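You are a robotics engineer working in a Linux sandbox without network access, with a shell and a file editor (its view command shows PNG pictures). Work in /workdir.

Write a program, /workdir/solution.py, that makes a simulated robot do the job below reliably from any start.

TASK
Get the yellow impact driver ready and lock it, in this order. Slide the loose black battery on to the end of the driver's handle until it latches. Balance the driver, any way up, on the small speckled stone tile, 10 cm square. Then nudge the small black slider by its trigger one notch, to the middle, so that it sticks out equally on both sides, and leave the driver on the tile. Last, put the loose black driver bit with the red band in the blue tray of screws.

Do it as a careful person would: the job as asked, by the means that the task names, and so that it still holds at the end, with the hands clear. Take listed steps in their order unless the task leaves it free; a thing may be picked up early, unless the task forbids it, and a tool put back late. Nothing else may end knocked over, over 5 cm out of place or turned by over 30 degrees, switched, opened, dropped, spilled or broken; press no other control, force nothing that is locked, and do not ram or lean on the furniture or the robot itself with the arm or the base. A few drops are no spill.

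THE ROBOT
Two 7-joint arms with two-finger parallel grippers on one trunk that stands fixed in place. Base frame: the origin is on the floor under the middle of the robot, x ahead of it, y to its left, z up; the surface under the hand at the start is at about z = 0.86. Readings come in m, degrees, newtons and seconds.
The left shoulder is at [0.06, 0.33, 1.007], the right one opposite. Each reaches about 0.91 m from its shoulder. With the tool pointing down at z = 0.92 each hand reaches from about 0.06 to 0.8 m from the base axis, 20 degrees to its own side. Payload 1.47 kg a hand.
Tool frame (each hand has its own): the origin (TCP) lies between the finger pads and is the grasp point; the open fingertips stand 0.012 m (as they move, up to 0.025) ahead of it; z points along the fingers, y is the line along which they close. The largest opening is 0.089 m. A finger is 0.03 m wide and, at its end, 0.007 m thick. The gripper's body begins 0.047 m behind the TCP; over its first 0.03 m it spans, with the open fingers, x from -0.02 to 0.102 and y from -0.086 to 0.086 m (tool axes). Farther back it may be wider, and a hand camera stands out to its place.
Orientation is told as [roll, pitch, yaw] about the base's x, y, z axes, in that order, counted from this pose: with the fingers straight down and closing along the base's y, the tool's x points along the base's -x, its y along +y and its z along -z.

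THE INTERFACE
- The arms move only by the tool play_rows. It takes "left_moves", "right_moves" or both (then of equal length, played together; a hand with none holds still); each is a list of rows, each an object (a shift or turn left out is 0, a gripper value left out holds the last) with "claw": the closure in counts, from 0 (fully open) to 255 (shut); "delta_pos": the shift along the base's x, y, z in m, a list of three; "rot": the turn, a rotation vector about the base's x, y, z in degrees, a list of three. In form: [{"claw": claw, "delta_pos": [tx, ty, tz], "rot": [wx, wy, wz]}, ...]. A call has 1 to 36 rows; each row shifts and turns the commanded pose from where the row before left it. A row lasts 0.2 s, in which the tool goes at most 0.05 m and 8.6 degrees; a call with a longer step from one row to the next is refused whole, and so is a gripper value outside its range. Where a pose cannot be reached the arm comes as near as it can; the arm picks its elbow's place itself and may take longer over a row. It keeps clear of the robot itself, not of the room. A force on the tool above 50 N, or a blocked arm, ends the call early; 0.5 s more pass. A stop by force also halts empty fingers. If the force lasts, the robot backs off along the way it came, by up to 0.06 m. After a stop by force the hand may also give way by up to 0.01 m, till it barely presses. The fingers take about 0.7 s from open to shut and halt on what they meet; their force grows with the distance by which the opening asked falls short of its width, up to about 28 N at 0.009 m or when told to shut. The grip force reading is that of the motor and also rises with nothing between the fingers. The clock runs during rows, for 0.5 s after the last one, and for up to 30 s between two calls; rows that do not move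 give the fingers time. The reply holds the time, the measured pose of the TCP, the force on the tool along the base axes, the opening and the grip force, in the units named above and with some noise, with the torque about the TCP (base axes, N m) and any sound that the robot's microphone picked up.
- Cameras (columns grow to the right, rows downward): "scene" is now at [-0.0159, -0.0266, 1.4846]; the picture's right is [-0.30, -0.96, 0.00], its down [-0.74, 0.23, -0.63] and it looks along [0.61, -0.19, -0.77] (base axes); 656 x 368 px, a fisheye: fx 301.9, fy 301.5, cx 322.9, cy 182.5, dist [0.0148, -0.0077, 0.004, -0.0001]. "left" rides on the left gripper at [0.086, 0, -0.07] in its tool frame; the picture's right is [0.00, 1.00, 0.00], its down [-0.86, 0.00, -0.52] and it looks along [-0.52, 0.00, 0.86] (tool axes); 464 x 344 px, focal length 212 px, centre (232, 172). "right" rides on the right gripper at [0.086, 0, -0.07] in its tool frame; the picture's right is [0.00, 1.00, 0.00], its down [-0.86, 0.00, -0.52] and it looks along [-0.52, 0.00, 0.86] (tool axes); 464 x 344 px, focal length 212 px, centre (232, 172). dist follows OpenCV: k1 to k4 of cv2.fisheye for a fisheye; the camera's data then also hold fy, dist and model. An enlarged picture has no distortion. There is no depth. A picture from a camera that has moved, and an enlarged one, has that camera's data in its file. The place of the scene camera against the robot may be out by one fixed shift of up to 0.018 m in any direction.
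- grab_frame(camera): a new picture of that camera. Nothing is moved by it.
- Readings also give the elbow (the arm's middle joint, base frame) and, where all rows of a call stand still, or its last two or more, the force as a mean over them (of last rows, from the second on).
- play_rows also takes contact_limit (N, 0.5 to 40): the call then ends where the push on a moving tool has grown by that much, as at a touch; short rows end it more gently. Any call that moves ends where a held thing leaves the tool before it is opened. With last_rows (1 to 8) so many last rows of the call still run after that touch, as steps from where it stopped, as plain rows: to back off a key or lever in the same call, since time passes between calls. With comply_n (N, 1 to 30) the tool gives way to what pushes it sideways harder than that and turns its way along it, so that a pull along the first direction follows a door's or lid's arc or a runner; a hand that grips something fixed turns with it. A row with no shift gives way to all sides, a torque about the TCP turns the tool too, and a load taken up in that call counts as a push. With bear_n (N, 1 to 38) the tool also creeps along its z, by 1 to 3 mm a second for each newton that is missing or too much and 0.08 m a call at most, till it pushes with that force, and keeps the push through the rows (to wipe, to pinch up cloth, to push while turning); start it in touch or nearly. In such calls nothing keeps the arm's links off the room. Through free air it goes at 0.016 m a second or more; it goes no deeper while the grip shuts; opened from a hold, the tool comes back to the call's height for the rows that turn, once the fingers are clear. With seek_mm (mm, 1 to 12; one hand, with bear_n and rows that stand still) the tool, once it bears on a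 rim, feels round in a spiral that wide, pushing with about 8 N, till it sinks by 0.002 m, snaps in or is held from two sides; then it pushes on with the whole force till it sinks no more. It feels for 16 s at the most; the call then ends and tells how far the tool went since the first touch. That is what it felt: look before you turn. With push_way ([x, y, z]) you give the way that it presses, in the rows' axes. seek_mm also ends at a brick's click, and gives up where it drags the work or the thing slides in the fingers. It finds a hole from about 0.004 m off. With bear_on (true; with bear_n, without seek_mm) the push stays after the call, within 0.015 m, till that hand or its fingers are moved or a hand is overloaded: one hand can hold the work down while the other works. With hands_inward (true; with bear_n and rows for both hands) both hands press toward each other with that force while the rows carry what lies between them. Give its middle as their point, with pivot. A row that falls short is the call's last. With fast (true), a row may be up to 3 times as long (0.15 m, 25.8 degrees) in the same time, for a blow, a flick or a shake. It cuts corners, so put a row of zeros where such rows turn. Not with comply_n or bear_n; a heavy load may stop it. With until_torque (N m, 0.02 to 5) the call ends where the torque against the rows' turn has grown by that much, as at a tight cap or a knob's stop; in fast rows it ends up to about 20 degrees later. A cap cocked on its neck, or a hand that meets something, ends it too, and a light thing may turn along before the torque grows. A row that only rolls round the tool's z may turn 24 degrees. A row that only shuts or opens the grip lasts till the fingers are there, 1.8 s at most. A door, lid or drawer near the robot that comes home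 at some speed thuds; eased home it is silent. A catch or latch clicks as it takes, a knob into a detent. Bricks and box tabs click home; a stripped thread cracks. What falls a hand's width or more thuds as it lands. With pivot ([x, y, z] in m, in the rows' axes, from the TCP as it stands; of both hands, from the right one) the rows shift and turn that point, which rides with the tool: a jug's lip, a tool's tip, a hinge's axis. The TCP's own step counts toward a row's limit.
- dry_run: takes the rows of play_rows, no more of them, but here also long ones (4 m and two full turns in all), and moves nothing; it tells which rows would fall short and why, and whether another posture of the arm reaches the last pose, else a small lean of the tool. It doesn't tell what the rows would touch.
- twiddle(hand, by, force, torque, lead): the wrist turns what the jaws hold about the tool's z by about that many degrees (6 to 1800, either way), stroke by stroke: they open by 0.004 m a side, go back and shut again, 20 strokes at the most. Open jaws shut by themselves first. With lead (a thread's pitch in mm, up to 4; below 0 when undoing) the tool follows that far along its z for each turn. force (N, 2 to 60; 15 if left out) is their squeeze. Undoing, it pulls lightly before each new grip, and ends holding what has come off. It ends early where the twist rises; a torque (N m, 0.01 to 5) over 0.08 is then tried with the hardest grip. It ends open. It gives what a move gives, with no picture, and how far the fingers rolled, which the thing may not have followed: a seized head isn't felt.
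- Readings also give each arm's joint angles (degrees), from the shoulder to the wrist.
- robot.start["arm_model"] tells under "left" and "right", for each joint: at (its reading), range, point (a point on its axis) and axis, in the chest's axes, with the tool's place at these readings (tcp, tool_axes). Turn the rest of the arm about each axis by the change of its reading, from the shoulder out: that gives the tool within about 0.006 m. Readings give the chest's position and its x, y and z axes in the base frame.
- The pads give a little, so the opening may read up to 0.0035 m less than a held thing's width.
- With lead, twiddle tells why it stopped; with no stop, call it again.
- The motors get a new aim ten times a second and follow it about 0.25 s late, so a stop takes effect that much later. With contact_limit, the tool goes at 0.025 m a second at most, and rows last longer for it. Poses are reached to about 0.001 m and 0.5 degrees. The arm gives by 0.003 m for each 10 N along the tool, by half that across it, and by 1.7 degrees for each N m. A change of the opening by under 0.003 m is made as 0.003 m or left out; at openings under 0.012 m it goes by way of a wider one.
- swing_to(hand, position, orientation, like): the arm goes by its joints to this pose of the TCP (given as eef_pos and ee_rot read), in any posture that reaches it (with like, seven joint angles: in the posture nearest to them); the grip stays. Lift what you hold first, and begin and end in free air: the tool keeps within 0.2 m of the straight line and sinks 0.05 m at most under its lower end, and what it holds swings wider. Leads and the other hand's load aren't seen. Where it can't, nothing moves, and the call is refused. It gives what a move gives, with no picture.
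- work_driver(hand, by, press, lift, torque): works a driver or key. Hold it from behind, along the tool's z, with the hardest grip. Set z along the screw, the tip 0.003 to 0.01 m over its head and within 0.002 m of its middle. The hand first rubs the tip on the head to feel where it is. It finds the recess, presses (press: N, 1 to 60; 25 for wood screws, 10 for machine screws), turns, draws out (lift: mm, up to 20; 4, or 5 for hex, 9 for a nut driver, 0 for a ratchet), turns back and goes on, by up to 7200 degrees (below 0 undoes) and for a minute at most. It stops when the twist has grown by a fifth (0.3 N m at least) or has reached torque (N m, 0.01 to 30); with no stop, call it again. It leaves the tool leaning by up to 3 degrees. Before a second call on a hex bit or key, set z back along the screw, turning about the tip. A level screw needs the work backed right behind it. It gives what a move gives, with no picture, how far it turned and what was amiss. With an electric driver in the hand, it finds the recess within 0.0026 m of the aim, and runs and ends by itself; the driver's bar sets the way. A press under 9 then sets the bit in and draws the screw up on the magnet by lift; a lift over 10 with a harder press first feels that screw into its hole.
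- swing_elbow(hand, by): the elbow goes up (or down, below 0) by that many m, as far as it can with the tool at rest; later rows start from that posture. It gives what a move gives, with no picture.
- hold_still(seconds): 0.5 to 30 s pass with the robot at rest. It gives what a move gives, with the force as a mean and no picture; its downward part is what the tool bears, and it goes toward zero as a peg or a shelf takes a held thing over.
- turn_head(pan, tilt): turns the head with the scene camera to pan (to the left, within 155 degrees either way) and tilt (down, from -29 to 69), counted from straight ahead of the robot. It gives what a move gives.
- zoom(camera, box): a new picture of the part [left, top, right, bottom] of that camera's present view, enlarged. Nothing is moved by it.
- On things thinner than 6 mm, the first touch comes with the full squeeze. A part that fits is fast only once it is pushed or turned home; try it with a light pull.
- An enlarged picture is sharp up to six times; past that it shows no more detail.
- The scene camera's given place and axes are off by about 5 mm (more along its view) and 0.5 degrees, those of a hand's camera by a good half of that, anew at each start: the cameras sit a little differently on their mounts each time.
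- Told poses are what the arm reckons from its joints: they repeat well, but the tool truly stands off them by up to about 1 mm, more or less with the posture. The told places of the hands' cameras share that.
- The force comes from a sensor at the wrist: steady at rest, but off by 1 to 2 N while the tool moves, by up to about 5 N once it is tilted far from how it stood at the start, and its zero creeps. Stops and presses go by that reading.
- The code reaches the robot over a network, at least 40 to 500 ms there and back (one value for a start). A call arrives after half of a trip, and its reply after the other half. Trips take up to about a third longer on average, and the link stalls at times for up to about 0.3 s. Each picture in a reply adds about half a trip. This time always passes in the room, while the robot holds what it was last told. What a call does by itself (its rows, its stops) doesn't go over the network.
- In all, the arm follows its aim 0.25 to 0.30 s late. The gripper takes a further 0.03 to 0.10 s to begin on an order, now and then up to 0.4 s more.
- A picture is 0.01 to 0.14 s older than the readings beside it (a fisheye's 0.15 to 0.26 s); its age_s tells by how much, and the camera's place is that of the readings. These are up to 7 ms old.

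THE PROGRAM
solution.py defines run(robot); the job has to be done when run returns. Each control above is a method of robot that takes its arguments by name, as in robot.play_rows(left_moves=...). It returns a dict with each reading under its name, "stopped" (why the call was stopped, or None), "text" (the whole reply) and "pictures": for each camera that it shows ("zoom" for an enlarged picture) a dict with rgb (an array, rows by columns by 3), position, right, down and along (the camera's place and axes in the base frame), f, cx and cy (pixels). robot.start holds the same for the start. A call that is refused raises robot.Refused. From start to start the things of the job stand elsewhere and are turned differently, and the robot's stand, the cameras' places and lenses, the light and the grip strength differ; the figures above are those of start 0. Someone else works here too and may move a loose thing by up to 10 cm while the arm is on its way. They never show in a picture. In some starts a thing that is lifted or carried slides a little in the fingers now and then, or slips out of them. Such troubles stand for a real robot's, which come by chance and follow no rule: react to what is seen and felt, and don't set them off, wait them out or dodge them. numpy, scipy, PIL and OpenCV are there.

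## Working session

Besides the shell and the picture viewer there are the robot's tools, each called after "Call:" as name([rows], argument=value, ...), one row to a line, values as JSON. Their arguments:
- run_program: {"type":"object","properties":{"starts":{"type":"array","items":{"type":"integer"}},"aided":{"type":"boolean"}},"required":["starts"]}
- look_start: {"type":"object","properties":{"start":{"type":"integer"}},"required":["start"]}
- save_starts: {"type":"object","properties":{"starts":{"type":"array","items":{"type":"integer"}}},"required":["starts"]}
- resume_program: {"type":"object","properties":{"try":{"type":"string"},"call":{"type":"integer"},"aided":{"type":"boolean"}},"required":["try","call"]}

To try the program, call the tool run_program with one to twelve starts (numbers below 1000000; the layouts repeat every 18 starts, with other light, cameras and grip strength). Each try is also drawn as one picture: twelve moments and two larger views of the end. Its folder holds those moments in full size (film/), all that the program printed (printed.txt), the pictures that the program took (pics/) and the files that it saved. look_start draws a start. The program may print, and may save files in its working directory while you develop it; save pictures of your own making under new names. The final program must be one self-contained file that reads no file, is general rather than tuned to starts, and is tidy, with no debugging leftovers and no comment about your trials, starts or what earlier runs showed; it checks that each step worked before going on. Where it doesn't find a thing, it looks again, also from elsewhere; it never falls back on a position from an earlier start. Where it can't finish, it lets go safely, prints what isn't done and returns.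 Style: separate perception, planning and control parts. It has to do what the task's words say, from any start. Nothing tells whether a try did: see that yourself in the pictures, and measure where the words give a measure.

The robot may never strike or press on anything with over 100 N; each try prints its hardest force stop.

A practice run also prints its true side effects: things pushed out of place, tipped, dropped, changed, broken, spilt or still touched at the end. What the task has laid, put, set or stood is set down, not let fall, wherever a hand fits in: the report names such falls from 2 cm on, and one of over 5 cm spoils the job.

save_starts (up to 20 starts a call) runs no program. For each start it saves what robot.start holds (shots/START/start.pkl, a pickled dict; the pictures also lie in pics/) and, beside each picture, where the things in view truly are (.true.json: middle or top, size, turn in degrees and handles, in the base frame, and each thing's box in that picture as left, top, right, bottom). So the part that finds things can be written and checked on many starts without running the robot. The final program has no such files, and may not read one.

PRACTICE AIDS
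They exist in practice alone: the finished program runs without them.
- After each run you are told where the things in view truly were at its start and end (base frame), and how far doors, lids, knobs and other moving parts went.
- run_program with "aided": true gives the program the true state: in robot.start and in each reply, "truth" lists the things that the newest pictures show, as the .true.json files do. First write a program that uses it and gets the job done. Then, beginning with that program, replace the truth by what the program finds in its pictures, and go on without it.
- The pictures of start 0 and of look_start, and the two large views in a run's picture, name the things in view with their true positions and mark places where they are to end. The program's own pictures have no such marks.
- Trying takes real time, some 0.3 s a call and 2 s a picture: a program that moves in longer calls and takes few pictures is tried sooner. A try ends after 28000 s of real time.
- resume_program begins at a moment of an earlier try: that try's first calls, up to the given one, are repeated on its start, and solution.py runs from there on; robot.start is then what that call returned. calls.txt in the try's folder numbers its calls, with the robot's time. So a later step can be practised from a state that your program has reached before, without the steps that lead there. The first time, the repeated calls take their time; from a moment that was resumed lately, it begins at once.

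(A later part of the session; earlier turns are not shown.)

```bash
cd /workdir && cat src/d_planning.py
```

```text
# ======================================================================================================================
# Planning
# ======================================================================================================================

# Hand poses in the frames of the things.
BATTERY_GRIP = tool_pose((0, 0, 0.030), 0, 20)
TOP_GRIP = BATTERY_SEAT * BATTERY_GRIP
WATCH_GRIP = TOP_GRIP.moved((0.022, 0, 0))
HANDLE_GRIP = Pose((-0.0115, 0, 0.116), turn("y", -7)) * tool_pose((0, 0, 0), 90, 70)
HANDLE_APPROACH = HANDLE_GRIP.backed(0.09).raised(0.02)
FOOT_VIEW = TOP_GRIP.moved((-0.025, 0, 0.03))
SLIDE_RUN_UP = 0.035
HOVER = 0.075
CARRY_LIFT, BIT_LIFT = 0.042, 0.044
CRUISING_HEIGHTS = (0.98, 1.06, 1.15, 1.22)
BIT_OPENING, NUDGE_OPENING = 0.024, 0.012
HOME = {"left": tool_pose((0.33, 0.21, 1.22), 190, 0), "right": tool_pose((0.33, -0.25, 1.22), 170, 0)}
HOME_POSTURE = {"left": (42, -28, -11, 100, -5, 107, -139), "right": (68, -36, -27, 100, -17, 112, -131)}
ASIDE = {"left": tool_pose((0.27, 0.48, 1.22), 200, 0), "right": tool_pose((0.27, -0.48, 1.22), 160, 0)}
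LOOKOUTS = ((0, HOME),
            (20, {"left": tool_pose((0.3, 0.06, 1.2), 205, 0), "right": tool_pose((0.42, -0.3, 1.22), 200, 10)}),
            (-20, {"left": tool_pose((0.42, 0.3, 1.22), 160, 10), "right": tool_pose((0.3, -0.1, 1.2), 155, 0)}))
LONGEST_SPAN = 0.64
ELBOW_ROOM = 0.02


class Arm:
    """The kinematics of one arm."""

    def __init__(self, start, side):
        model = start["arm_model"][side]
        chest = Pose(start["chest position"], np.array(start["chest axes"]).T)
        self.readings = np.array(model["at"], float)
        self.limits = np.array(model["range"], float) + (4, -4)
        self.points = chest(model["point"])
        self.axes = np.array(model["axis"], float) @ chest.R.T
        self.axes /= np.linalg.norm(self.axes, axis=1, keepdims=True)
        self.tool = chest * Pose(model["tcp"], np.array(model["tool_axes"]).T)
        self.roll_sense = np.sign(self.axes[6] @ self.tool.R[:, 2])

    def forward(self, joints):
        """The tool's pose, and a point and the direction of each joint's axis."""
        turns = Rotation.from_rotvec(self.axes * (joints - self.readings)[:, None], degrees=True).as_matrix()
        link, points, axes = Pose(), [], []
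        for point, axis, R in zip(self.points, self.axes, turns):
            points.append(link(point))
            axes.append(link.R @ axis)
            link = link * Pose(point - R @ point, R)
        return link * self.tool, np.array(points), np.array(axes)

    def span(self, joints):
        """The distance from the shoulder to the wrist."""
        points = self.forward(joints)[1]
        return np.linalg.norm(points[4] - points[0])

    def solve(self, goal, joints, any_roll=False):
        """Joint angles near the given ones that reach the goal, or None. With any_roll the last may go round."""
        joints = np.array(joints, float)
        longest = max(LONGEST_SPAN, self.span(joints))
        for _ in range(40):
            tool, points, axes = self.forward(joints)
            error = np.r_[goal.p - tool.p, 0.3 * np.radians(rotation_vector(goal.R @ tool.R.T))]
            if np.linalg.norm(error) < 0.001:
                in_range = self.limits[6, 0] <= joints[6] <= self.limits[6, 1]
                return joints if in_range and np.linalg.norm(points[4] - points[0]) <= longest else None
            jacobian = np.vstack([np.cross(axes, tool.p - points).T, 0.3 * axes.T])
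            step = np.degrees(jacobian.T @ np.linalg.solve(jacobian @ jacobian.T + 2e-4 * np.eye(6), error))
            joints += step * min(1.0, 25 / np.abs(step).max())
            joints[:6] = np.clip(joints[:6], *self.limits[:6].T)
            if any_roll:
                joints[6] = wrap(joints[6])
        return None

    def follow(self, poses, joints):
        """The joint angles along a row of poses, or None where one is out of reach."""
        postures = []
        for pose in poses:
            joints = self.solve(pose, joints)
            if joints is None:
                return None
            postures.append(joints)
        return postures

    def posture(self, goal):
        """Joint angles with the elbow up that reach the goal, or None."""
        seed = self.readings.copy()
        seed[0] += wrap(bearing(goal.p - self.points[0]) - bearing(self.tool.p - self.points[0])) * self.axes[0, 2]
        spin = rotation_vector(self.forward(seed)[0].R.T @ goal.R)[2]
        seed[6] = wrap(seed[6] + spin * self.roll_sense)
        return self.solve(goal, seed, any_roll=True)

    def balls(self, joints):
        """Balls (x, y, z, radius) that cover the forearm and the wrist."""
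        tool, points, _ = self.forward(joints)
        line = np.vstack([np.linspace(points[3], points[4], 7), np.linspace(points[4], tool((0, 0, -0.247)), 3)])
        return np.column_stack([line, [0.065] * 6 + [0.05] * 4])


class Room:
    """What a hand has to keep clear of: things, each part taken as a box, and the balls of the other hand."""

    def __init__(self, things, other_hand=None):
        self.other_hand = other_hand
        self.things = [(pose.inverse(), np.array([piece.corners.min(0) for piece in shape.parts]),
                        np.array([piece.corners.max(0) for piece in shape.parts])) for shape, pose in things]

    def clearance(self, balls):
        least = 1.0
        if self.other_hand is not None:
            gaps = np.linalg.norm(balls[:, None, :3] - self.other_hand[:, :3], axis=2)
            least = (gaps - balls[:, 3:] - self.other_hand[:, 3]).min()
        for into_thing, low, high in self.things:
            points = into_thing(balls[:, :3])[:, None]
            outside = np.maximum(np.maximum(low - points, points - high), 0)
            least = min(least, (np.linalg.norm(outside, axis=2) - balls[:, 3:]).min())
        return least

    def leeway(self, arm, balls, poses):
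        """The least clearance of hand and arm at these poses; below zero where one is out of reach."""
        least = min(self.clearance(carried(balls, pose)) for pose in poses)
        first = arm.posture(poses[0]) if least > 0 else None
        postures = None if first is None else arm.follow(poses, first)
        if postures is None:
            return -1.0
        return min(least, *(self.clearance(arm.balls(joints)) - ELBOW_ROOM for joints in postures))


class Path:
    """Straight legs through points, along which the hand swivels about the vertical and changes its lean."""

    def __init__(self, start, goal, vias=(), long_way=False):
        self.start = start
        self.swivel = wrap(bearing(goal.R[:, 1]) - bearing(start.R[:, 1]))
        if long_way:
            self.swivel -= np.copysign(360.0, self.swivel)
        self.tilt = rotation_vector(turn("z", -self.swivel) @ goal.R @ start.R.T)
        self.points = np.array([start.p, *vias, goal.p])
        legs = np.diff(self.points, axis=0)
        self.lengths = np.linalg.norm(legs, axis=1)
        # The hand turns on the legs that go across, and keeps its bearing on those that go up or down.
        across = np.linalg.norm(legs[:, :2], axis=1) + 1e-6
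        self.shares = np.r_[0, np.cumsum(across) / across.sum()]

    def poses(self, step, twist, ease=False):
        """Poses along the path, at most so far apart; with ease each leg starts and ends slowly."""
        poses, angle = [], np.hypot(self.swivel, np.linalg.norm(self.tilt))
        for leg, length in enumerate(self.lengths):
            first, last = self.shares[leg:leg + 2]
            count = int(np.ceil((1.5 if ease else 1) * max(length / step, angle * (last - first) / twist, 0.01)))
            for s in np.arange(1, count + 1) / count:
                s = s * s * (3 - 2 * s) if ease else s
                share = first + s * (last - first)
                tilt = Rotation.from_rotvec(share * self.tilt, degrees=True).as_matrix()
                poses.append(Pose(self.points[leg] + s * (self.points[leg + 1] - self.points[leg]),
                                  turn("z", share * self.swivel) @ tilt @ self.start.R))
        return poses


def detours(start, goal, heights):
    """Lists of points to go by, the shortest and lowest first: up to some height, across, and down."""
    options = [(0.0, [])]
    low, high = sorted((start[2], goal[2]))
    corners = [[]] + [[xy] for xy in product(np.arange(0.2, 0.63, 0.07), np.arange(-0.35, 0.43, 0.07))]
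    for z, corner in product([high] + [z for z in heights if z > low + 0.01], corners):
        points = [np.r_[start[:2], max(z, start[2])], *(np.r_[xy, z] for xy in corner),
                  np.r_[goal[:2], max(z, goal[2])]]
        length = np.linalg.norm(np.diff([start, *points, goal], axis=0), axis=1).sum()
        vias = [point for point in points if min(np.linalg.norm(point - end) for end in (start, goal)) > 0.002]
        options.append((length + 0.05 * len(corner) + 0.5 * max(z - high, 0), vias))
    return [vias for _, vias in sorted(options, key=lambda option: option[0])]


def routes(arm, joints, start, goal, balls, room, keep_low):
    """Paths to the goal that keep clear of the room, the best first; at last a few whose reach is in doubt."""
    tightest = min(room.clearance(carried(balls, pose)) for pose in (start, goal))
    doubtful = []
    for heights, margin, long_way in product([()] * keep_low + [CRUISING_HEIGHTS], (0.03, 0.012), (False, True)):
        margin = min(margin, tightest - 0.003)
        paths = (Path(start, goal, vias, long_way) for vias in detours(start.p, goal.p, heights))
        clear = (path for path in paths
                 if room.clearance(np.vstack([carried(balls, pose) for pose in path.poses(0.02, 10)])) >= margin)
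        for rank, path in enumerate(islice(clear, 25)):
            postures = arm.follow(path.poses(0.02, 10), joints)
            if postures is None:
                doubtful += [path] * (rank < 3)
            elif room.clearance(np.vstack([arm.balls(posture) for posture in postures])) > min(margin, 0.01):
                yield path
    yield from doubtful


def fitting_leeway(arms, driver, battery, others):
    """The least clearance that the hands have for fitting the battery to a driver that stands here."""
    if abs(wrap(driver.yaw - 180)) > 30 or not (0.34 < driver.p[0] < 0.5 and -0.18 < driver.p[1] < 0.02):
        return -1.0
    hand, grip = hand_balls(FULL_OPENING), battery * BATTERY_GRIP
    holding = carried(hand_balls(HANDLE_DEPTH), driver * HANDLE_GRIP)
    to_handle = [driver * HANDLE_APPROACH, driver * HANDLE_GRIP.backed(0.04), driver * HANDLE_GRIP]
    to_battery = [grip.raised(height) for height in (HOVER, 0.04, 0.02, 0)]
    to_foot = [driver * FOOT_VIEW, driver * TOP_GRIP.moved((-0.015, 0, 0))]
    return min(Room([(BATTERY, battery), *others]).leeway(arms["right"], hand, to_handle),
               Room([(DRIVER, driver)], holding).leeway(arms["left"], hand, to_battery),
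               Room([]).leeway(arms["left"], hand, to_foot))


def fitting_site(arms, battery, others, is_bare):
    """A free place on the table where the driver can stand for fitting, or None."""
    corners = np.vstack([piece.corners for piece in DRIVER.parts])
    body = np.column_stack([corners, np.zeros(len(corners))])
    ground = np.array([(x, y, 0) for x in np.arange(-0.07, 0.125, 0.01) for y in np.arange(-0.035, 0.04, 0.01)]
                      + [(x, y, 0) for x in np.arange(-0.03, 0.02, 0.01) for y in np.arange(0.04, 0.13, 0.01)])
    room, rated = Room([(BATTERY, battery), *others]), []
    for x, y, yaw in product(np.arange(0.37, 0.48, 0.02), np.arange(-0.16, 0.01, 0.02), (180, 165, 195)):
        site = upright(x, y, TABLE_Z, yaw)
        rating = (min(room.clearance(carried(body, site)), 0.03) + 0.2 * is_bare(site(ground)).mean()
                  - 0.05 * np.hypot(x - 0.43, y + 0.09) - 0.0002 * abs(yaw - 180))
        rated.append((rating, site))
    best = None
    for rating, site in sorted(rated, key=lambda item: -item[0])[:40]:
        leeway = min(fitting_leeway(arms, site, battery, others), room.clearance(carried(body, site)))
        if leeway > 0.006 and (best is None or rating + min(leeway, 0.02) > best[0]):
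            best = (rating + min(leeway, 0.02), site)


def foot_grip(arms, driver, site, room):
    """A hand and its grip on the driver's foot, in the driver's frame, to carry it to the site."""
    hand = hand_balls(FULL_OPENING)
    for lean, side, heading in product((0, -15, 15, -30, 30), ("right", "left"), (180, 0)):
        grip = tool_pose((-0.002, 0, 0.172), heading, lean)
        ends = [[(place * grip).raised(height) for height in (HOVER, 0)] for place in (driver, site)]
        if all(room.leeway(arms[side], hand, poses) > 0.01 for poses in ends):
            rolls = [arms[side].posture(poses[0])[6] for poses in ends]
            if abs(rolls[0] - rolls[1]) < 200:
                return side, grip
    raise Setback("no hand can move the driver")


def slider_touch(side, stand_off):
    """A hand's pose, in the driver's frame, with one fingertip's upper edge that far from the slider's middle."""
    pose = tool_pose(SLIDER_MIDDLE + (0, side * stand_off, -0.0005), 90 * side, 50)
    return pose * Pose((FINGER_HALF_WIDTH, -NUDGE_OPENING / 2 - 0.0035, -finger_reach(NUDGE_OPENING)))


def bit_grips():
    """Grips on the bit, in its frame, with the fingertips' lowest corner on the table, and what each costs."""
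    grips = []
    for lean, roll, along, heading in product((0, 15, -15, 30, -30), (0, 9, -9), (0, 0.024, -0.024), (0, 180)):
        corner = Pose((-np.sign(lean) * 0.008, 0, -finger_reach(0)))
        grip = Pose((along, 0, 0), turn("x", roll)) * tool_pose((0, 0, 0), heading, lean) * corner
        grips.append((0.0003 * abs(lean) + 0.0015 * abs(roll) + 0.4 * abs(along),
                      grip.raised(0.007 * abs(np.sin(np.radians(lean))))))
    return sorted(grips, key=lambda item: item[0])


def bit_balls(bit):
    return carried(np.array([(x, 0, 0.003, 0.003) for x in np.linspace(-0.037, 0.037, 9)]), bit)


def depth_in_tray(bit, tray):
    """How far all of the bit lies within the tray's outline; below zero if it does not."""
    return ((0.09, 0.065) - np.abs(tray.inverse()(bit_balls(bit)[:, :3])[:, :2])).min()


def bit_places(is_free):
    """Places for the bit in the tray's frame with their ratings, those that are clear of the screws first."""
    ground = np.array([(x, y, 0) for x in np.arange(-0.042, 0.043, 0.006) for y in np.arange(-0.016, 0.017, 0.004)])
    places = []
    for x, y in product(np.arange(-0.03, 0.031, 0.015), np.arange(-0.036, 0.037, 0.006)):
        place = Pose((x, y, TRAY_FLOOR_Z))
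        places.append((is_free(place(ground)).mean() - 0.5 * abs(x) - 1.0 * abs(y), place))
    return sorted(places, key=lambda item: -item[0])


def bit_place(arm, grip, tray, places, room):
    """The first of the places that this grip can serve, with its rating; None if there is none."""
    hand = hand_balls(0.016)
    for rating, place in places:
        for pose in (tray * place, tray * place * upright(0, 0, 0, 180)):
            if room.leeway(arm, hand, [(pose * grip).raised(height) for height in (BIT_LIFT, 0.012)]) > 0.006:
                return rating, pose
    return None


def crossing_cost(side, point):
    """A hand that reaches far across to the other side brings its arm close to the trunk."""
    across = max(0.0, point[1] if side == "right" else -point[1])
    return 0.05 * across + 0.2 * max(0.0, across - 0.16)


def bit_plan(arms, bit, tray, places, room, tried=()):
    """The best way to move the bit, as (rating, hand, grip, place), or None; ways like those tried count less."""
    hand, best = hand_balls(BIT_OPENING), None
    for (cost, grip), side in product(bit_grips(), ("left", "right")):
        bonus = 0.03 - cost - crossing_cost(side, bit.p)
        bonus -= sum(0.01 + 0.01 * np.allclose(grip.R, old.R) for old_side, old in tried if old_side == side)
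        if best is not None and best[0] >= 0.02 + bonus + 0.02 * places[0][0]:
            continue
        leeway = room.leeway(arms[side], hand, [(bit * grip).raised(height) for height in (HOVER, 0.04, 0)])
        found = bit_place(arms[side], grip, tray, places, room) if leeway > 0.003 else None
        if found is not None:
            rating = 2 * min(leeway, 0.01) + bonus + 0.02 * found[0]
            if best is None or rating > best[0]:
                best = (rating, side, grip, found[1])
    return best


def hand_over_bit(arms, bit, room, shifts):
    """The hand and grip on the bit that leave most room when they are shifted by each of these."""
    options = []
    for (cost, grip), side in product(bit_grips(), ("left", "right")):
        leeway = room.leeway(arms[side], hand_balls(0), [(bit * grip).moved(shift) for shift in shifts])
        if leeway > 0:
            options.append((min(leeway, 0.01) - cost - crossing_cost(side, bit.p), side, grip))
    if not options:
        raise Setback("no hand can get at the bit")
    return max(options, key=lambda option: option[0])[1:]


def open_side(bit, room):
    """The direction across the bit in which there is more room."""
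    return max((bit.R[:, 1], -bit.R[:, 1]), key=lambda way: room.clearance(bit_balls(bit.moved(0.03 * way))))


def stand_on_tile(arms, tile, side, tray, bit):
    """The driver's pose on the tile that turns that side to the right hand and leaves most room for the bit."""
    places = bit_places(lambda points: np.ones(len(points)))
    around, best = Room([(TRAY, tray)]), None
    for yaw in (-30, -15, -45, 0, -60, 15):
        driver = upright(*tile.p[:2], TILE_TOP_Z, yaw + 180 * (side > 0))
        driver = driver.moved(driver.R @ (0.003, 0, 0))
        pushing = [driver * slider_touch(side, 0.07).raised(0.03), driver * slider_touch(side, 0.02)]
        holding = [(driver * WATCH_GRIP).raised(0.05), driver * WATCH_GRIP, driver * TOP_GRIP]
        leeway = min(around.leeway(arms["right"], hand_balls(NUDGE_OPENING), pushing),
                     around.leeway(arms["left"], hand_balls(FULL_OPENING), holding))
        if leeway < 0:
            continue
        plan = bit and bit_plan(arms, bit, tray, places, Room([(FITTED, driver), (TILE, tile), (TRAY, tray)]))
        rating = min(leeway, 0.02) + (plan[0] if plan else 0) - 0.0001 * abs(yaw + 30)
        if best is None or rating > best[0]:
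            best = (rating, driver)
        if rating > 0.08:
            break
    if best is None:
        raise Setback("the tile is out of reach")
    return best[1]
```

```bash
cd /workdir && cat src/e_control.py src/z_dev.py
```

```text
# ======================================================================================================================
# Control
# ======================================================================================================================

MOST_ROWS = 36


def claw_for(opening):
    return int(np.clip(round(255 * (1 - opening / FULL_OPENING)), 0, 255))


class Hand:
    """Moves one arm and keeps its latest readings."""

    def __init__(self, robot, side, readings):
        self.robot, self.side, self.readings = robot, side, readings
        self.arm = Arm(robot.start, side)
        self.load = []
        self.way_back = []
        self.empty_force = np.zeros(3)
        self.heard_snap = False

    def note(self, reply):
        self.readings.update(reply)
        self.heard_snap |= "snap" in reply["text"] or "click" in reply["text"]
        return reply

    def read(self, name):
        return np.array(self.readings[f"{self.side}_{name}"], float)

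    @property
    def pose(self):
        return hand_pose(self.readings, self.side)

    @property
    def opening(self):
        return float(self.read("width"))

    @property
    def holds(self):
        return self.read("grasp_force") > 5 and self.opening > 0.002

    def rest(self, seconds):
        self.note(self.robot.hold_still(seconds=seconds))

    def force(self):
        """The force on the tool at rest, beyond what it read when it was last tared."""
        self.rest(0.5)
        return self.read("mean force") - self.empty_force

    def tare(self):
        self.empty_force = self.empty_force + self.force()

    def play(self, rows, touch=None):
        """Plays rows. With touch they end at that force, and the reply tells whether they did."""
        options = {} if touch is None else {"contact_limit": touch}
        for first in range(0, len(rows), MOST_ROWS):
            reply = self.note(self.robot.play_rows(**{f"{self.side}_moves": rows[first:first + MOST_ROWS]}, **options))
            if reply["stopped"]:
                if touch is None or "as much as was asked" not in reply["stopped"]:
                    raise Setback(f"the {self.side} hand was {reply['stopped']}")
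                break
        return reply

    def rows_through(self, poses):
        return [{"delta_pos": (b.p - a.p).tolist(), "rot": rotation_vector(b.R @ a.R.T).tolist()}
                for a, b in zip([self.pose] + poses, poses)]

    def follow(self, path, goal, touch=None):
        gentle = bool(self.load)
        poses = path.poses(0.03, 8, ease=True) if gentle else path.poses(0.04, 8)
        if self.play(self.rows_through(poses), touch)["stopped"]:
            raise Setback(f"the {self.side} hand met something on its way")
        if 0.003 < np.linalg.norm(self.pose.p - goal.p) < 0.02:
            self.play(self.rows_through([goal]), touch or 8)
        if np.linalg.norm(self.pose.p - goal.p) > 0.006:
            raise Setback(f"the {self.side} hand fell short")

    def move(self, goal, touch=None):
        """Goes straight to the goal."""
        path = Path(self.pose, goal)
        if path.lengths.sum() > 0.001 or np.hypot(path.swivel, np.linalg.norm(path.tilt)) > 0.7:
            self.follow(path, goal, touch)

    def travel(self, goal, room):
        """Goes to the goal by a way that is in reach and clear of the room; with a load, no higher than it must."""
        balls = hand_balls(self.opening, self.load)
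        for path in routes(self.arm, self.read("joint angles"), self.pose, goal, balls, room, bool(self.load)):
            rows = self.rows_through(path.poses(0.08, 25))
            if len(rows) <= MOST_ROWS:
                if "would fall short" not in self.robot.dry_run(**{f"{self.side}_moves": rows})["text"]:
                    return self.follow(path, goal)
        raise Setback(f"the {self.side} hand has no free way")

    def take_posture(self, joints):
        """Brings the arm into that posture and the hand back to where it is, if the arm finds a way."""
        if np.abs(self.read("joint angles") - joints).max() > 15:
            with suppress(self.robot.Refused):
                self.note(self.robot.swing_to(hand=self.side, position=self.read("eef_pos").tolist(),
                                              orientation=self.read("ee_rot").tolist(), like=list(joints)))

    def shift(self, vector, step=0.01, touch=None):
        """Shifts the commanded pose, so that a press across the way is kept."""
        count = int(np.ceil(np.linalg.norm(vector) / step - 1e-6)) or 1
        return self.play([{"delta_pos": (np.asarray(vector) / count).tolist()}] * count, touch)

    def roll(self, angle):
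        self.play([{"rot": (angle * self.pose.R[:, 2]).tolist()}])

    def lower_to_touch(self, depth, force=3.0):
        """Goes down slowly, by depth at most; tells whether it touched."""
        return bool(self.shift(-depth * UP, step=0.0015, touch=force)["stopped"])

    def set_opening(self, opening):
        self.play([{"claw": claw_for(opening)}])

    def grip(self, width, slack=0.005):
        """Shuts the fingers and checks that they hold something of that width."""
        before = self.opening
        self.set_opening(0)
        if abs(self.opening - width) > slack:
            self.set_opening(before)
            raise Setback(f"the {self.side} hand did not get its grip")

    def bear(self, push):
        """Moves up or down until the tool bears that upward force."""
        for _ in range(10):
            excess = self.force()[2] - push
            if abs(excess) < 1.2:
                return
            self.shift(np.clip(0.00038 * excess, -0.004, 0.004) * UP, step=0.002)

    def unload(self):
        """Lets what lies under the held thing take its weight, without pressing on it."""
        self.bear(0)

    def release(self, opening=FULL_OPENING):
        """Opens a little first, so that the thing settles between the fingers."""
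        self.load = []
        self.set_opening(min(opening, self.opening + 0.007))
        if opening > self.opening + 0.004:
            self.set_opening(opening)



# ---- DEV
import traceback,time,pickle
LOG=open('log.txt','w'); TRUTH={}; NP=[0]
NAMES={'driver':'yellow impact driver','battery':'yellow impact driver battery','tile':'black countertop sample','tray':'screw tray','bit':'driver bit','slider':'yellow impact driver direction slider'}
def log(*a): LOG.write(' '.join(str(x) for x in a).replace(', ',',')+'\n'); LOG.flush()
def true_pose(name):
    t=TRUTH[name]; c=np.array(t['centre']); P=upright(c[0],c[1],t['foot_top_z'][0],t['yaw'])
    return P*Pose((-0.0295,0,0)) if name=='driver' else P
_note=Hand.note
def note(self,r):
    _note(self,r); P=self.pose
    ex=[l for l in r['text'].split('\n') if l.startswith('heard')]; fr=sys._getframe(1).f_code.co_name; fr='force' if fr=='rest' else fr
    if fr=='force' and not ex and not VERBOSE[0]: return r
    log('%6.1f %s %s p%s F%s M%s w%.4f'%(r['time_s'],self.side[0],fr[0],P.p.round(4).tolist(),(self.read('mean force') if fr=='force' else self.read('contact_force')).tolist(),self.read('moment').tolist(),self.opening),ex or '',(r['stopped'] or '')[:130].replace('the force on the tool changed by as much as was asked','TOUCH')[:(45 if 'as was asked' in (r['stopped'] or '') else 130)])
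    return r
import sys
VERBOSE=[0]
Hand.note=note
def picture(self,camera,box=None):
    r=self.robot.grab_frame(camera=camera) if box is None else self.robot.zoom(camera=camera,box=[int(e) for e in box])
    for t in r.get('truth',[]):
        for k,v in NAMES.items():
            if t['name']==v: TRUTH[k]=t
    p=r['pictures'][camera if box is None else 'zoom']; NP[0]+=1
    who=sys._getframe(2).f_code.co_name
    pickle.dump(dict(p=p,camera=camera,gain=self.gains.get(camera),truth=dict(TRUTH),readings={k:v for k,v in self.readings.items() if k.startswith(('left_','right_'))}),open('p%03d_%s_%s.pkl'%(NP[0],who.strip('<>'),camera),'wb'))
    return p
Eyes.picture=picture
def _show(x):
    if isinstance(x,Pose): return '%s/%.1f'%(x.p.round(4).tolist(),x.yaw)+(' tilt%s'%np.degrees(x.R[2,:2]).round(1).tolist() if x.R[2,2]<0.99999 else '')
    if isinstance(x,(float,np.floating)): return '%.4f'%x
    return str(getattr(x,'name',getattr(x,'side',x if isinstance(x,(int,str,bool,type(None))) else '')))
def _wrap(cls,name,after):
    f=getattr(cls,name)
    def g(self,*a,**k):
        if not after: log('==',name,*[_show(x) for x in a if not isinstance(x,Pose)])
        t=time.process_time(); r=f(self,*a,**k)
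        if after: log('  see#%d'%NP[0],name,*[_show(x) for x in a if not isinstance(x,(Pose,float))],'->',_show(r),MATCH[-1:] if name!='slider_offset' else TRUTH.get('slider',{}).get('now',''))
        if name in('slide_battery','renew_grip'): print('  ',name,a,r)
        return r
    setattr(cls,name,g)
MATCH=[]; _match=View.match
def match(self,*a):
    m=_match(self,*a); MATCH.append(round(float(m),2)); return m
View.match=match
for _n in 'survey approach take lift set_down put_back let_go move_driver hold_handle fetch_battery renew_grip slide_battery balance_driver steady_driver nudge_slider stow_bit sweep_bit inspect_bit pick_bit lay_bit'.split(): _wrap(Job,_n,0)
for _n in 'find look look_in_hand look_at_foot slider_offset slider_side'.split(): _wrap(Eyes,_n,1)
def _sb(self,msg):
    Exception.__init__(self,msg); log('!!',msg); log(' '.join(f.name for f in traceback.extract_stack()[-8:-1] if f.name!='g'))
Setback.__init__=_sb
MOST_SETBACKS=6
def run(robot):
    job=Job(robot); log('mount',{k:(v*1e3).round(1).tolist() for k,v in job.eyes.mount_errors.items()}); job.run()
```

```bash
cd /workdir && cat src/f_job.py
```

```text
# ======================================================================================================================
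# The job
# ======================================================================================================================

SEAT_DOUBT, SLIDE_STEP = 0.006, 0.002
SLIDER_TOLERANCE = 0.0008
MOST_SETBACKS = 10


class Job:
    def __init__(self, robot):
        readings = dict(robot.start)
        self.robot = robot
        self.left, self.right = Hand(robot, "left", readings), Hand(robot, "right", readings)
        self.hands = {"left": self.left, "right": self.right}
        self.arms = {side: hand.arm for side, hand in self.hands.items()}
        self.eyes = Eyes(robot, readings)
        self.at = {}
        self.carried_name = None
        self.slider_side = None
        self.bit_tries = []
        self.latched = self.balanced = self.locked = self.stowed = False

    # ------------------------------------------------------------------------------------------------ what is where

    @property
    def driver_shape(self):
        return FITTED if self.latched else DRIVER

    def things(self, *without):
        shapes = (self.driver_shape, BATTERY, TILE, TRAY, BIT)
        return [(shape, self.at[shape.name]) for shape in shapes if shape.name in self.at and shape.name not in without]

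    def other(self, hand):
        return self.right if hand is self.left else self.left

    def room(self, hand, *without):
        other = self.other(hand)
        return Room(self.things("bit", *without), carried(hand_balls(other.opening), other.pose))

    def send(self, hand, goal):
        if np.linalg.norm(hand.pose.p - goal.p) > 0.01:
            hand.travel(goal, self.room(hand))
        if goal is HOME[hand.side]:
            hand.take_posture(HOME_POSTURE[hand.side])

    def send_both(self, goals):
        """The higher hand goes first; if it finds no way, it tries again after the other."""
        lower, higher = sorted(self.hands.values(), key=lambda hand: hand.pose.p[2])
        with suppress(Setback):
            self.send(higher, goals[higher.side])
        for hand in (lower, higher):
            self.send(hand, goals[hand.side])

    def find_things(self, found):
        """Adds what the views show. A tile that the driver stands on is mostly hidden, and keeps its place."""
        if self.latched and "driver" not in found:
            driver = self.eyes.find(FITTED, TILE_TOP_Z, self.at["driver"], near=self.at["tile"])
            if driver is not None:
                found.update(driver=driver, tile=self.at["tile"])
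        for shape in (self.driver_shape, BATTERY, TILE, TRAY, BIT):
            if shape.name not in found and not (shape is BATTERY and self.latched):
                pose = self.eyes.find(shape, TABLE_Z, self.at.get(shape.name))
                if pose is not None:
                    found[shape.name] = pose

    def survey(self, *needed):
        """Takes both hands out of the way and finds the things, at need from elsewhere."""
        found = {}
        for pan, poses in LOOKOUTS:
            self.send_both(poses)
            known = [(shape, found[shape.name]) for shape, _ in self.things() if shape.name in found]
            self.eyes.look_around(pan, known)
            self.find_things(found)
            self.at.update(found)
            missing = [name for name in ("driver", "tile", "tray", *needed) if name not in found]
            if not missing:
                self.at = found
                self.balanced = self.balanced and found["driver"].p[2] > TABLE_Z + TILE_HEIGHT / 2
                depth = depth_in_tray(found["bit"], found["tray"]) if "bit" in found else 0
                self.stowed = depth > 0 if abs(depth) > 0.015 else self.stowed
                return
        raise Setback(f"the {missing[0]} cannot be found")

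    def approach(self, hand, shape, *stages, freedom=ON_TABLE):
        """Brings the hand to poses in the thing's frame, one after the other, and looks again at each."""
        hand.travel(self.at[shape.name] * stages[0], self.room(hand))
        others = [] if shape.name == "driver" else self.things(shape.name)
        for stage in stages:
            expected = self.at[shape.name]
            hand.move(expected * stage)
            seen = self.eyes.look(hand.side, shape, expected, others, freedom)
            if seen is None or apart(seen, expected) > 0.03:
                raise Setback(f"the {shape.name} is not where it was")
            self.at[shape.name] = seen
        hand.move(seen * stages[-1])
        return seen

    def find_again(self, hand, shape, others):
        """Finds the thing under a hand that carries something, or wherever it has gone; tells how far that is."""
        expected = self.at[shape.name]
        seen = self.eyes.look(hand.side, shape, expected, others)
        if seen is None:
            self.eyes.look_around(others=others)
            seen = self.eyes.find(shape)
        if seen is None:
            raise Setback(f"the {shape.name} is not where it was")
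        self.at[shape.name] = seen
        return apart(seen, expected)

    # ------------------------------------------------------------------------------------------ taking and setting down

    def take(self, hand, shape, grip, width):
        """Goes straight to the grip and shuts the hand on the thing."""
        goal = self.at[shape.name] * grip
        hand.move(goal, touch=5)
        hand.tare()
        hand.grip(width)
        hand.load = placed(shape.parts, grip.inverse())
        hand.way_back = [goal.raised(CARRY_LIFT), goal]
        self.carried_name = shape.name

    def lift(self, hand, height, weight):
        hand.move(hand.pose.raised(height))
        if abs(hand.force()[2] + weight) > 0.3 * weight + 1:
            raise Setback(f"the {hand.side} hand does not bear the weight it should")

    def held_pose(self, hand, shape, grip):
        """The grip as it is now, for the thing may have slid in the fingers."""
        seen = self.eyes.look_in_hand(hand.side, shape, hand.pose * grip.inverse())
        if seen is not None:
            grip = seen.inverse() * hand.pose
            hand.load = placed(shape.parts, grip.inverse())
        return grip

    def set_down(self, hand, goal):
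        """Lowers what the hand holds until it rests, and lets go."""
        if not hand.lower_to_touch(hand.pose.p[2] - goal.p[2] + 0.008):
            raise Setback("nothing lies under what is to be set down")
        hand.unload()
        hand.release()

    def put_back(self, hand):
        """Sets what the hand carries down where it was taken, or failing that straight below."""
        first, *between, goal = hand.way_back
        if apart(hand.pose, goal) > 0.01:
            with suppress(Setback):
                hand.move(hand.pose.raised(0.012), touch=8)
                hand.travel(first, self.room(hand, self.carried_name))
                for pose in between:
                    hand.move(pose, touch=6)
        if hand.holds:
            self.set_down(hand, goal.raised(-TILE_HEIGHT))

    def let_go(self):
        """Puts back what the hands carry, opens them and draws them back."""
        for hand in (self.left, self.right):
            if hand.load and hand.holds:
                self.put_back(hand)
            if hand.holds:
                hand.release()
            hand.load = []
            if Room(self.things()).clearance(carried(hand_balls(hand.opening), hand.pose)) < 0.025:
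                hand.move(hand.pose.backed(0.06).raised(0.01))

    # ------------------------------------------------------------------------------------------------- the battery

    def move_driver(self):
        """Carries the driver by its foot to where both hands can work on it."""
        others = self.things("driver", "battery")
        site = fitting_site(self.arms, self.at["battery"], others, self.eyes.bare_table())
        if site is None:
            raise Setback("there is no room to fit the battery")
        side, grip = foot_grip(self.arms, self.at["driver"], site, Room(self.things("driver", "bit")))
        hand = self.hands[side]
        hand.set_opening(FULL_OPENING)
        self.approach(hand, DRIVER, grip.raised(HOVER), grip.raised(0.035))
        self.take(hand, DRIVER, grip, FOOT_WIDTH)
        self.lift(hand, CARRY_LIFT, DRIVER_WEIGHT)
        hand.travel((site * grip).raised(CARRY_LIFT), self.room(hand, "driver"))
        self.set_down(hand, site * grip)
        self.at["driver"] = site
        hand.move(hand.pose.raised(0.05))

    def hold_handle(self):
        self.right.set_opening(FULL_OPENING)
        driver = self.approach(self.right, DRIVER, HANDLE_APPROACH, HANDLE_GRIP.backed(0.06), freedom=(ALONG, ACROSS))
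        if fitting_leeway(self.arms, driver, self.at["battery"], self.things("driver", "battery", "bit")) < 0:
            raise Setback("the driver no longer stands where the battery can be fitted")
        self.right.move(driver * HANDLE_GRIP, touch=4)
        self.right.grip(HANDLE_DEPTH)

    def fetch_battery(self):
        self.left.set_opening(FULL_OPENING)
        battery = self.approach(self.left, BATTERY, BATTERY_GRIP.raised(HOVER), BATTERY_GRIP.raised(0.045))
        self.take(self.left, BATTERY, BATTERY_GRIP, BATTERY_WIDTH)
        self.lift(self.left, 0.025, BATTERY_WEIGHT)
        away = (battery.p - self.at["driver"].p) * (1, 1, 0)
        aside = self.left.pose.moved(0.04 * away / np.linalg.norm(away)).raised(0.02)
        self.left.way_back = [aside, self.left.pose, battery * BATTERY_GRIP]
        self.left.move(aside)
        self.left.travel(self.at["driver"] * FOOT_VIEW, self.room(self.left, "battery"))

    def rest_battery(self, forward, sideways):
        """Lowers the battery on to the foot; gives how much higher than usual the hand then stands."""
        goal = self.at["driver"] * TOP_GRIP.moved((forward, sideways, 0))
        self.left.move(goal.at_height(self.left.pose.p[2]))
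        if not self.left.lower_to_touch(self.left.pose.p[2] - goal.p[2] + 0.008):
            raise Setback("the battery did not come to rest on the foot")
        return self.left.pose.p[2] - goal.p[2]

    def renew_grip(self):
        """Lets the foot bear the battery and takes it again, level and deep in the fingers."""
        hand, load = self.left, self.left.load
        hand.move(hand.pose.raised(0.008))
        self.rest_battery(0.018, 0)
        hand.unload()
        hand.release(BATTERY_WIDTH + 0.007)
        hand.move(self.at["driver"] * TOP_GRIP.moved((0.018, 0, 0)))
        hand.grip(BATTERY_WIDTH)
        hand.load = load
        hand.move(hand.pose.raised(0.008))

    def sight_foot(self):
        """Finds the driver's foot from above, after setting the driver straight if it leans in the right hand."""
        self.left.move(self.at["driver"] * FOOT_VIEW, touch=8)
        for _ in range(3):
            seen = self.eyes.look_at_foot(self.at["driver"])
            if seen is None:
                raise Setback("the driver's foot cannot be seen")
            self.at["driver"] = upright(*seen((0, 0, FOOT_TOP_Z))[:2], TABLE_Z, seen.yaw)
            if abs(seen.R[2, 1]) < np.sin(np.radians(2)):
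                return
            self.at["driver"] = upright(*seen.p[:2], TABLE_Z, seen.yaw)
            self.right.move(self.at["driver"] * seen.inverse() * self.right.pose, touch=10)

    def slide_battery(self, sideways, press):
        """Rests the battery on the front of the foot, slides it to the rear and presses it home as it gets there."""
        hand, rear = self.left, -self.at["driver"].R[:, 0]
        if self.rest_battery(SLIDE_RUN_UP, sideways) > 0.003:
            self.renew_grip()
            self.rest_battery(SLIDE_RUN_UP, sideways)
        hand.heard_snap = False
        hand.shift((SLIDE_RUN_UP - SEAT_DOUBT) * rear)
        for _ in np.arange(-SEAT_DOUBT, SEAT_DOUBT + 0.001, SLIDE_STEP):
            hand.bear(press - BATTERY_WEIGHT)
            hand.bear(-2)
            if hand.heard_snap:
                break
            hand.shift(SLIDE_STEP * rear)
            if hand.force() @ -rear > 6:
                break

    def battery_holds(self):
        """Tries the latch with a light pull upward."""
        hand, seat_z = self.left, self.left.pose.p[2]
        while hand.pose.p[2] < seat_z + 0.005:
            hand.shift(0.0012 * UP)
            if hand.force()[2] < -BATTERY_WEIGHT - 3:
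                hand.unload()
                return True
        return False

    def fit_battery(self):
        if "battery" not in self.at:
            self.survey("battery")
        others = self.things("driver", "battery", "bit")
        if fitting_leeway(self.arms, self.at["driver"], self.at["battery"], others) < 0.004:
            self.move_driver()
            self.survey("battery")
            return
        self.hold_handle()
        self.fetch_battery()
        for sideways, press in ((0, 17), (0, 25), (0.003, 22), (-0.003, 22)):
            self.sight_foot()
            try:
                self.slide_battery(sideways, press)
            except Setback:
                if not self.left.holds:
                    raise
            if self.battery_holds():
                break
            self.left.move(self.left.pose.raised(0.015), touch=8)
        else:
            raise Setback("the battery does not latch")
        self.latched = True
        del self.at["battery"]
        self.left.release()
        self.left.move(self.at["driver"] * WATCH_GRIP)
        self.slider_side = self.eyes.slider_side(self.at["driver"])
        self.take(self.left, FITTED, TOP_GRIP, BATTERY_WIDTH)
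        self.right.release()
        self.right.move(self.at["driver"] * HANDLE_APPROACH)
        self.right.move(self.right.pose.backed(0.03).raised(0.08))
        print("The battery is latched.")

    # ---------------------------------------------------------------------------------------------------- the tile

    def balance_driver(self):
        hand = self.left
        if not hand.load:
            hand.set_opening(FULL_OPENING)
            self.approach(hand, FITTED, WATCH_GRIP.moved((0.03, 0, 0.055)), TOP_GRIP.raised(0.045))
            self.take(hand, FITTED, TOP_GRIP, BATTERY_WIDTH)
        stand = stand_on_tile(self.arms, self.at["tile"], self.slider_side, self.at["tray"], self.at.get("bit"))
        self.lift(hand, TABLE_Z + CARRY_LIFT - self.at["driver"].p[2], DRIVER_WEIGHT + BATTERY_WEIGHT)
        grip = self.held_pose(hand, FITTED, TOP_GRIP)
        for _ in range(4):
            hand.travel(stand.at_height(TABLE_Z + CARRY_LIFT) * grip, self.room(hand, "driver"))
            if self.find_again(hand, TILE, [(FITTED, hand.pose * grip.inverse())]) < 0.008:
                break
            stand = stand_on_tile(self.arms, self.at["tile"], self.slider_side, self.at["tray"], self.at.get("bit"))
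        grip = self.held_pose(hand, FITTED, grip)
        hand.move(stand.raised(0.014) * grip)
        self.set_down(hand, stand * grip)
        self.at["driver"] = stand
        hand.move(stand * WATCH_GRIP)
        hand.rest(2)
        seen = self.eyes.look("left", FITTED, stand)
        if seen is None or apart(seen, self.at["tile"]) > 0.025:
            raise Setback("the driver does not stand on the tile")
        self.at["driver"] = seen
        self.balanced = True
        print("The driver stands on the tile.")

    # -------------------------------------------------------------------------------------------------- the slider

    def steady_driver(self):
        hand = self.left
        if np.linalg.norm(hand.pose.p - (self.at["driver"] * WATCH_GRIP).p) > 0.015:
            hand.set_opening(FULL_OPENING)
            self.approach(hand, FITTED, WATCH_GRIP.moved((0.03, 0, 0.055)), WATCH_GRIP.raised(0.045))
        hand.move(self.at["driver"] * WATCH_GRIP, touch=4)
        hand.grip(BATTERY_WIDTH)

    def nudge_slider(self, offset):
        """Pushes the end that sticks out more, in small steps, while the left camera watches the other end."""
        hand, driver, side = self.right, self.at["driver"], np.sign(offset)
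        clear, deepest = driver * slider_touch(side, 0.07).raised(0.03), driver * slider_touch(side, 0.018)
        hand.set_opening(NUDGE_OPENING)
        hand.travel(clear, self.room(hand))
        hand.move(driver * slider_touch(side, 0.05))
        hand.move(driver * slider_touch(side, SLIDER_HALF_LENGTH + abs(offset) + 0.004), touch=4)
        hand.tare()
        inward, rolled = -side * driver.R[:, 1], 0
        while (deepest.p - hand.pose.p) @ inward > 0:
            left_to_go = side * (self.eyes.slider_offset(driver, sides=(-side,)) or 0)
            if left_to_go < 0.00015 or hand.force() @ -inward > 25:
                break
            # The arm moves in jerks of about a millimetre; rolling the wrist swings the fingertip in more finely.
            if left_to_go < min(0.0014, abs(offset) - 0.0003) and rolled < 20:
                angle = np.clip(4000 * left_to_go, 1.5, 4)
                hand.roll(angle)
                rolled += angle
            else:
                hand.shift((0.001 if left_to_go > 0.0025 else 0.0005) * inward)
        hand.move(hand.pose.moved(-0.025 * inward))
        hand.move(clear)

    def centre_slider(self):
        self.send(self.right, HOME["right"])
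        self.steady_driver()
        for _ in range(4):
            offset = self.eyes.slider_offset(self.at["driver"])
            if offset is None:
                raise Setback("the slider cannot be seen")
            if abs(offset) < SLIDER_TOLERANCE:
                break
            if np.sign(offset) != self.slider_side:
                self.slider_side, self.balanced = np.sign(offset), False
                raise Setback("the slider sticks out on the far side")
            self.nudge_slider(offset)
        else:
            raise Setback("the slider does not come to the middle")
        self.left.release()
        self.left.move(self.left.pose.backed(0.055))
        self.locked = True
        print(f"The slider is {1000 * abs(offset):.1f} mm from the middle.")
        self.survey()

    # ----------------------------------------------------------------------------------------------------- the bit

    def reach_for_bit(self, hand, grip):
        """Brings the parted fingers over the bit; gives the hand's pose for that grip."""
        idle = self.other(hand)
        self.send(idle, ASIDE[idle.side])
        hand.set_opening(BIT_OPENING)
        return self.approach(hand, BIT, grip.raised(HOVER), grip.raised(BIT_LIFT)) * grip

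    def inspect_bit(self):
        """Sees from close by how the bit lies to the things next to it."""
        side, grip = hand_over_bit(self.arms, self.at["bit"], Room(self.things("bit")), (HOVER * UP, BIT_LIFT * UP))
        self.reach_for_bit(self.hands[side], grip)
        if depth_in_tray(self.at["bit"], self.at["tray"]) > -0.08:
            self.find_again(self.hands[side], TRAY, self.things("bit", "tray"))
            self.stowed = depth_in_tray(self.at["bit"], self.at["tray"]) > 0.002

    def sweep_bit(self):
        """Reaches over the bit with shut fingers, as far as its neighbour allows, and sweeps it into the open."""
        room = Room(self.things("bit"))
        outward = open_side(self.at["bit"], room)
        beside = 0.014 * outward + 0.01 * UP
        side, grip = hand_over_bit(self.arms, self.at["bit"], room, (HOVER * UP, beside, 0.025 * outward))
        hand = self.hands[side]
        goal = self.reach_for_bit(hand, grip).moved(beside)
        hand.set_opening(0)
        hand.move(goal.at_height(hand.pose.p[2]))
        hand.move(goal, touch=4)
        hand.shift(-0.026 * outward, step=0.002, touch=3)
        hand.lower_to_touch(0.015)
        hand.shift(0.001 * UP)
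        hand.shift(0.03 * outward, step=0.003, touch=5)
        hand.move(hand.pose.raised(HOVER))

    def pick_bit(self, hand, grip):
        """Feels for the table with the fingertips, so that the bit lies as deep between them as it can."""
        goal = self.reach_for_bit(hand, grip)
        self.bit_tries.append((hand.side, grip))
        hand.move(goal.raised(0.01), touch=4)
        hand.tare()
        if not hand.lower_to_touch(0.018):
            raise Setback("the fingers did not find the table")
        hand.shift(-0.0005 * UP)
        hand.grip(BIT_THICKNESS, slack=0.004)
        hand.load = placed(BIT.parts, grip.inverse())
        hand.way_back, self.carried_name = [hand.pose.raised(BIT_LIFT), hand.pose], BIT.name
        hand.move(hand.pose.raised(BIT_LIFT))

    def lay_bit(self, hand, grip, place, places):
        """Carries the bit just over the tray's rim and lays it on the floor."""
        height = hand.pose.p[2]
        for _ in range(3):
            hand.travel((place * grip).at_height(height), self.room(hand, "tray"))
            moved = self.find_again(hand, TRAY, self.things("bit", "tray"))
            served = bit_place(hand.arm, grip, self.at["tray"], places, Room(self.things("bit")))
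            if served is None:
                raise Setback("the hand cannot get into the tray")
            place, planned = served[1], place
            if moved < 0.015 and np.allclose(planned.R, place.R, atol=0.2):
                break
        hand.move((place * grip).at_height(height))
        hand.move((place * grip).raised(0.02), touch=4)
        if not hand.lower_to_touch(0.028):
            raise Setback("the fingers did not find the tray's floor")
        # Fingers that part while they touch the floor would drag the tray.
        hand.shift(0.001 * UP)
        hand.release(0.016)
        hand.move(hand.pose.raised(HOVER))
        hand.set_opening(2 * BIT_OPENING)
        seen = self.eyes.look(hand.side, BIT, place)
        self.at["bit"] = seen or place
        self.stowed = seen is not None and depth_in_tray(seen, self.at["tray"]) > 0.002

    def stow_bit(self):
        if "bit" not in self.at:
            self.survey("bit")
            return
        places = bit_places(self.eyes.free_floor(self.at["tray"]))
        if Room(self.things("bit")).clearance(bit_balls(self.at["bit"])) < 0.03:
            self.inspect_bit()
        if not self.stowed:
            room = Room(self.things("bit"))
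            plan = bit_plan(self.arms, self.at["bit"], self.at["tray"], places, room, self.bit_tries)
            if plan is None:
                self.sweep_bit()
            else:
                _, side, grip, place = plan
                self.pick_bit(self.hands[side], grip)
                self.lay_bit(self.hands[side], grip, place, places)
        self.survey()
        if self.stowed:
            print("The bit lies in the tray.")

    # ------------------------------------------------------------------------------------------------ the whole job

    def open_steps(self):
        steps = ((self.latched, self.fit_battery, "fitting the battery"),
                 (self.balanced, self.balance_driver, "balancing the driver on the tile"),
                 (self.locked, self.centre_slider, "centring the slider"),
                 (self.stowed, self.stow_bit, "putting the bit in the tray"))
        return [(step, name) for done, step, name in steps if not done]

    def run(self):
        for _ in range(MOST_SETBACKS):
            try:
                self.let_go()
                self.survey()
                for _ in range(8):
                    if not self.open_steps():
                        print("The job is done.")
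                        return
                    self.open_steps()[0][0]()
            except (Setback, self.robot.Refused) as trouble:
                print(f"Setback: {trouble}.")
        with suppress(Setback, self.robot.Refused):
            self.let_go()
        print("Not done:", "; ".join(name for _, name in self.open_steps()))


def run(robot):
    Job(robot).run()
```

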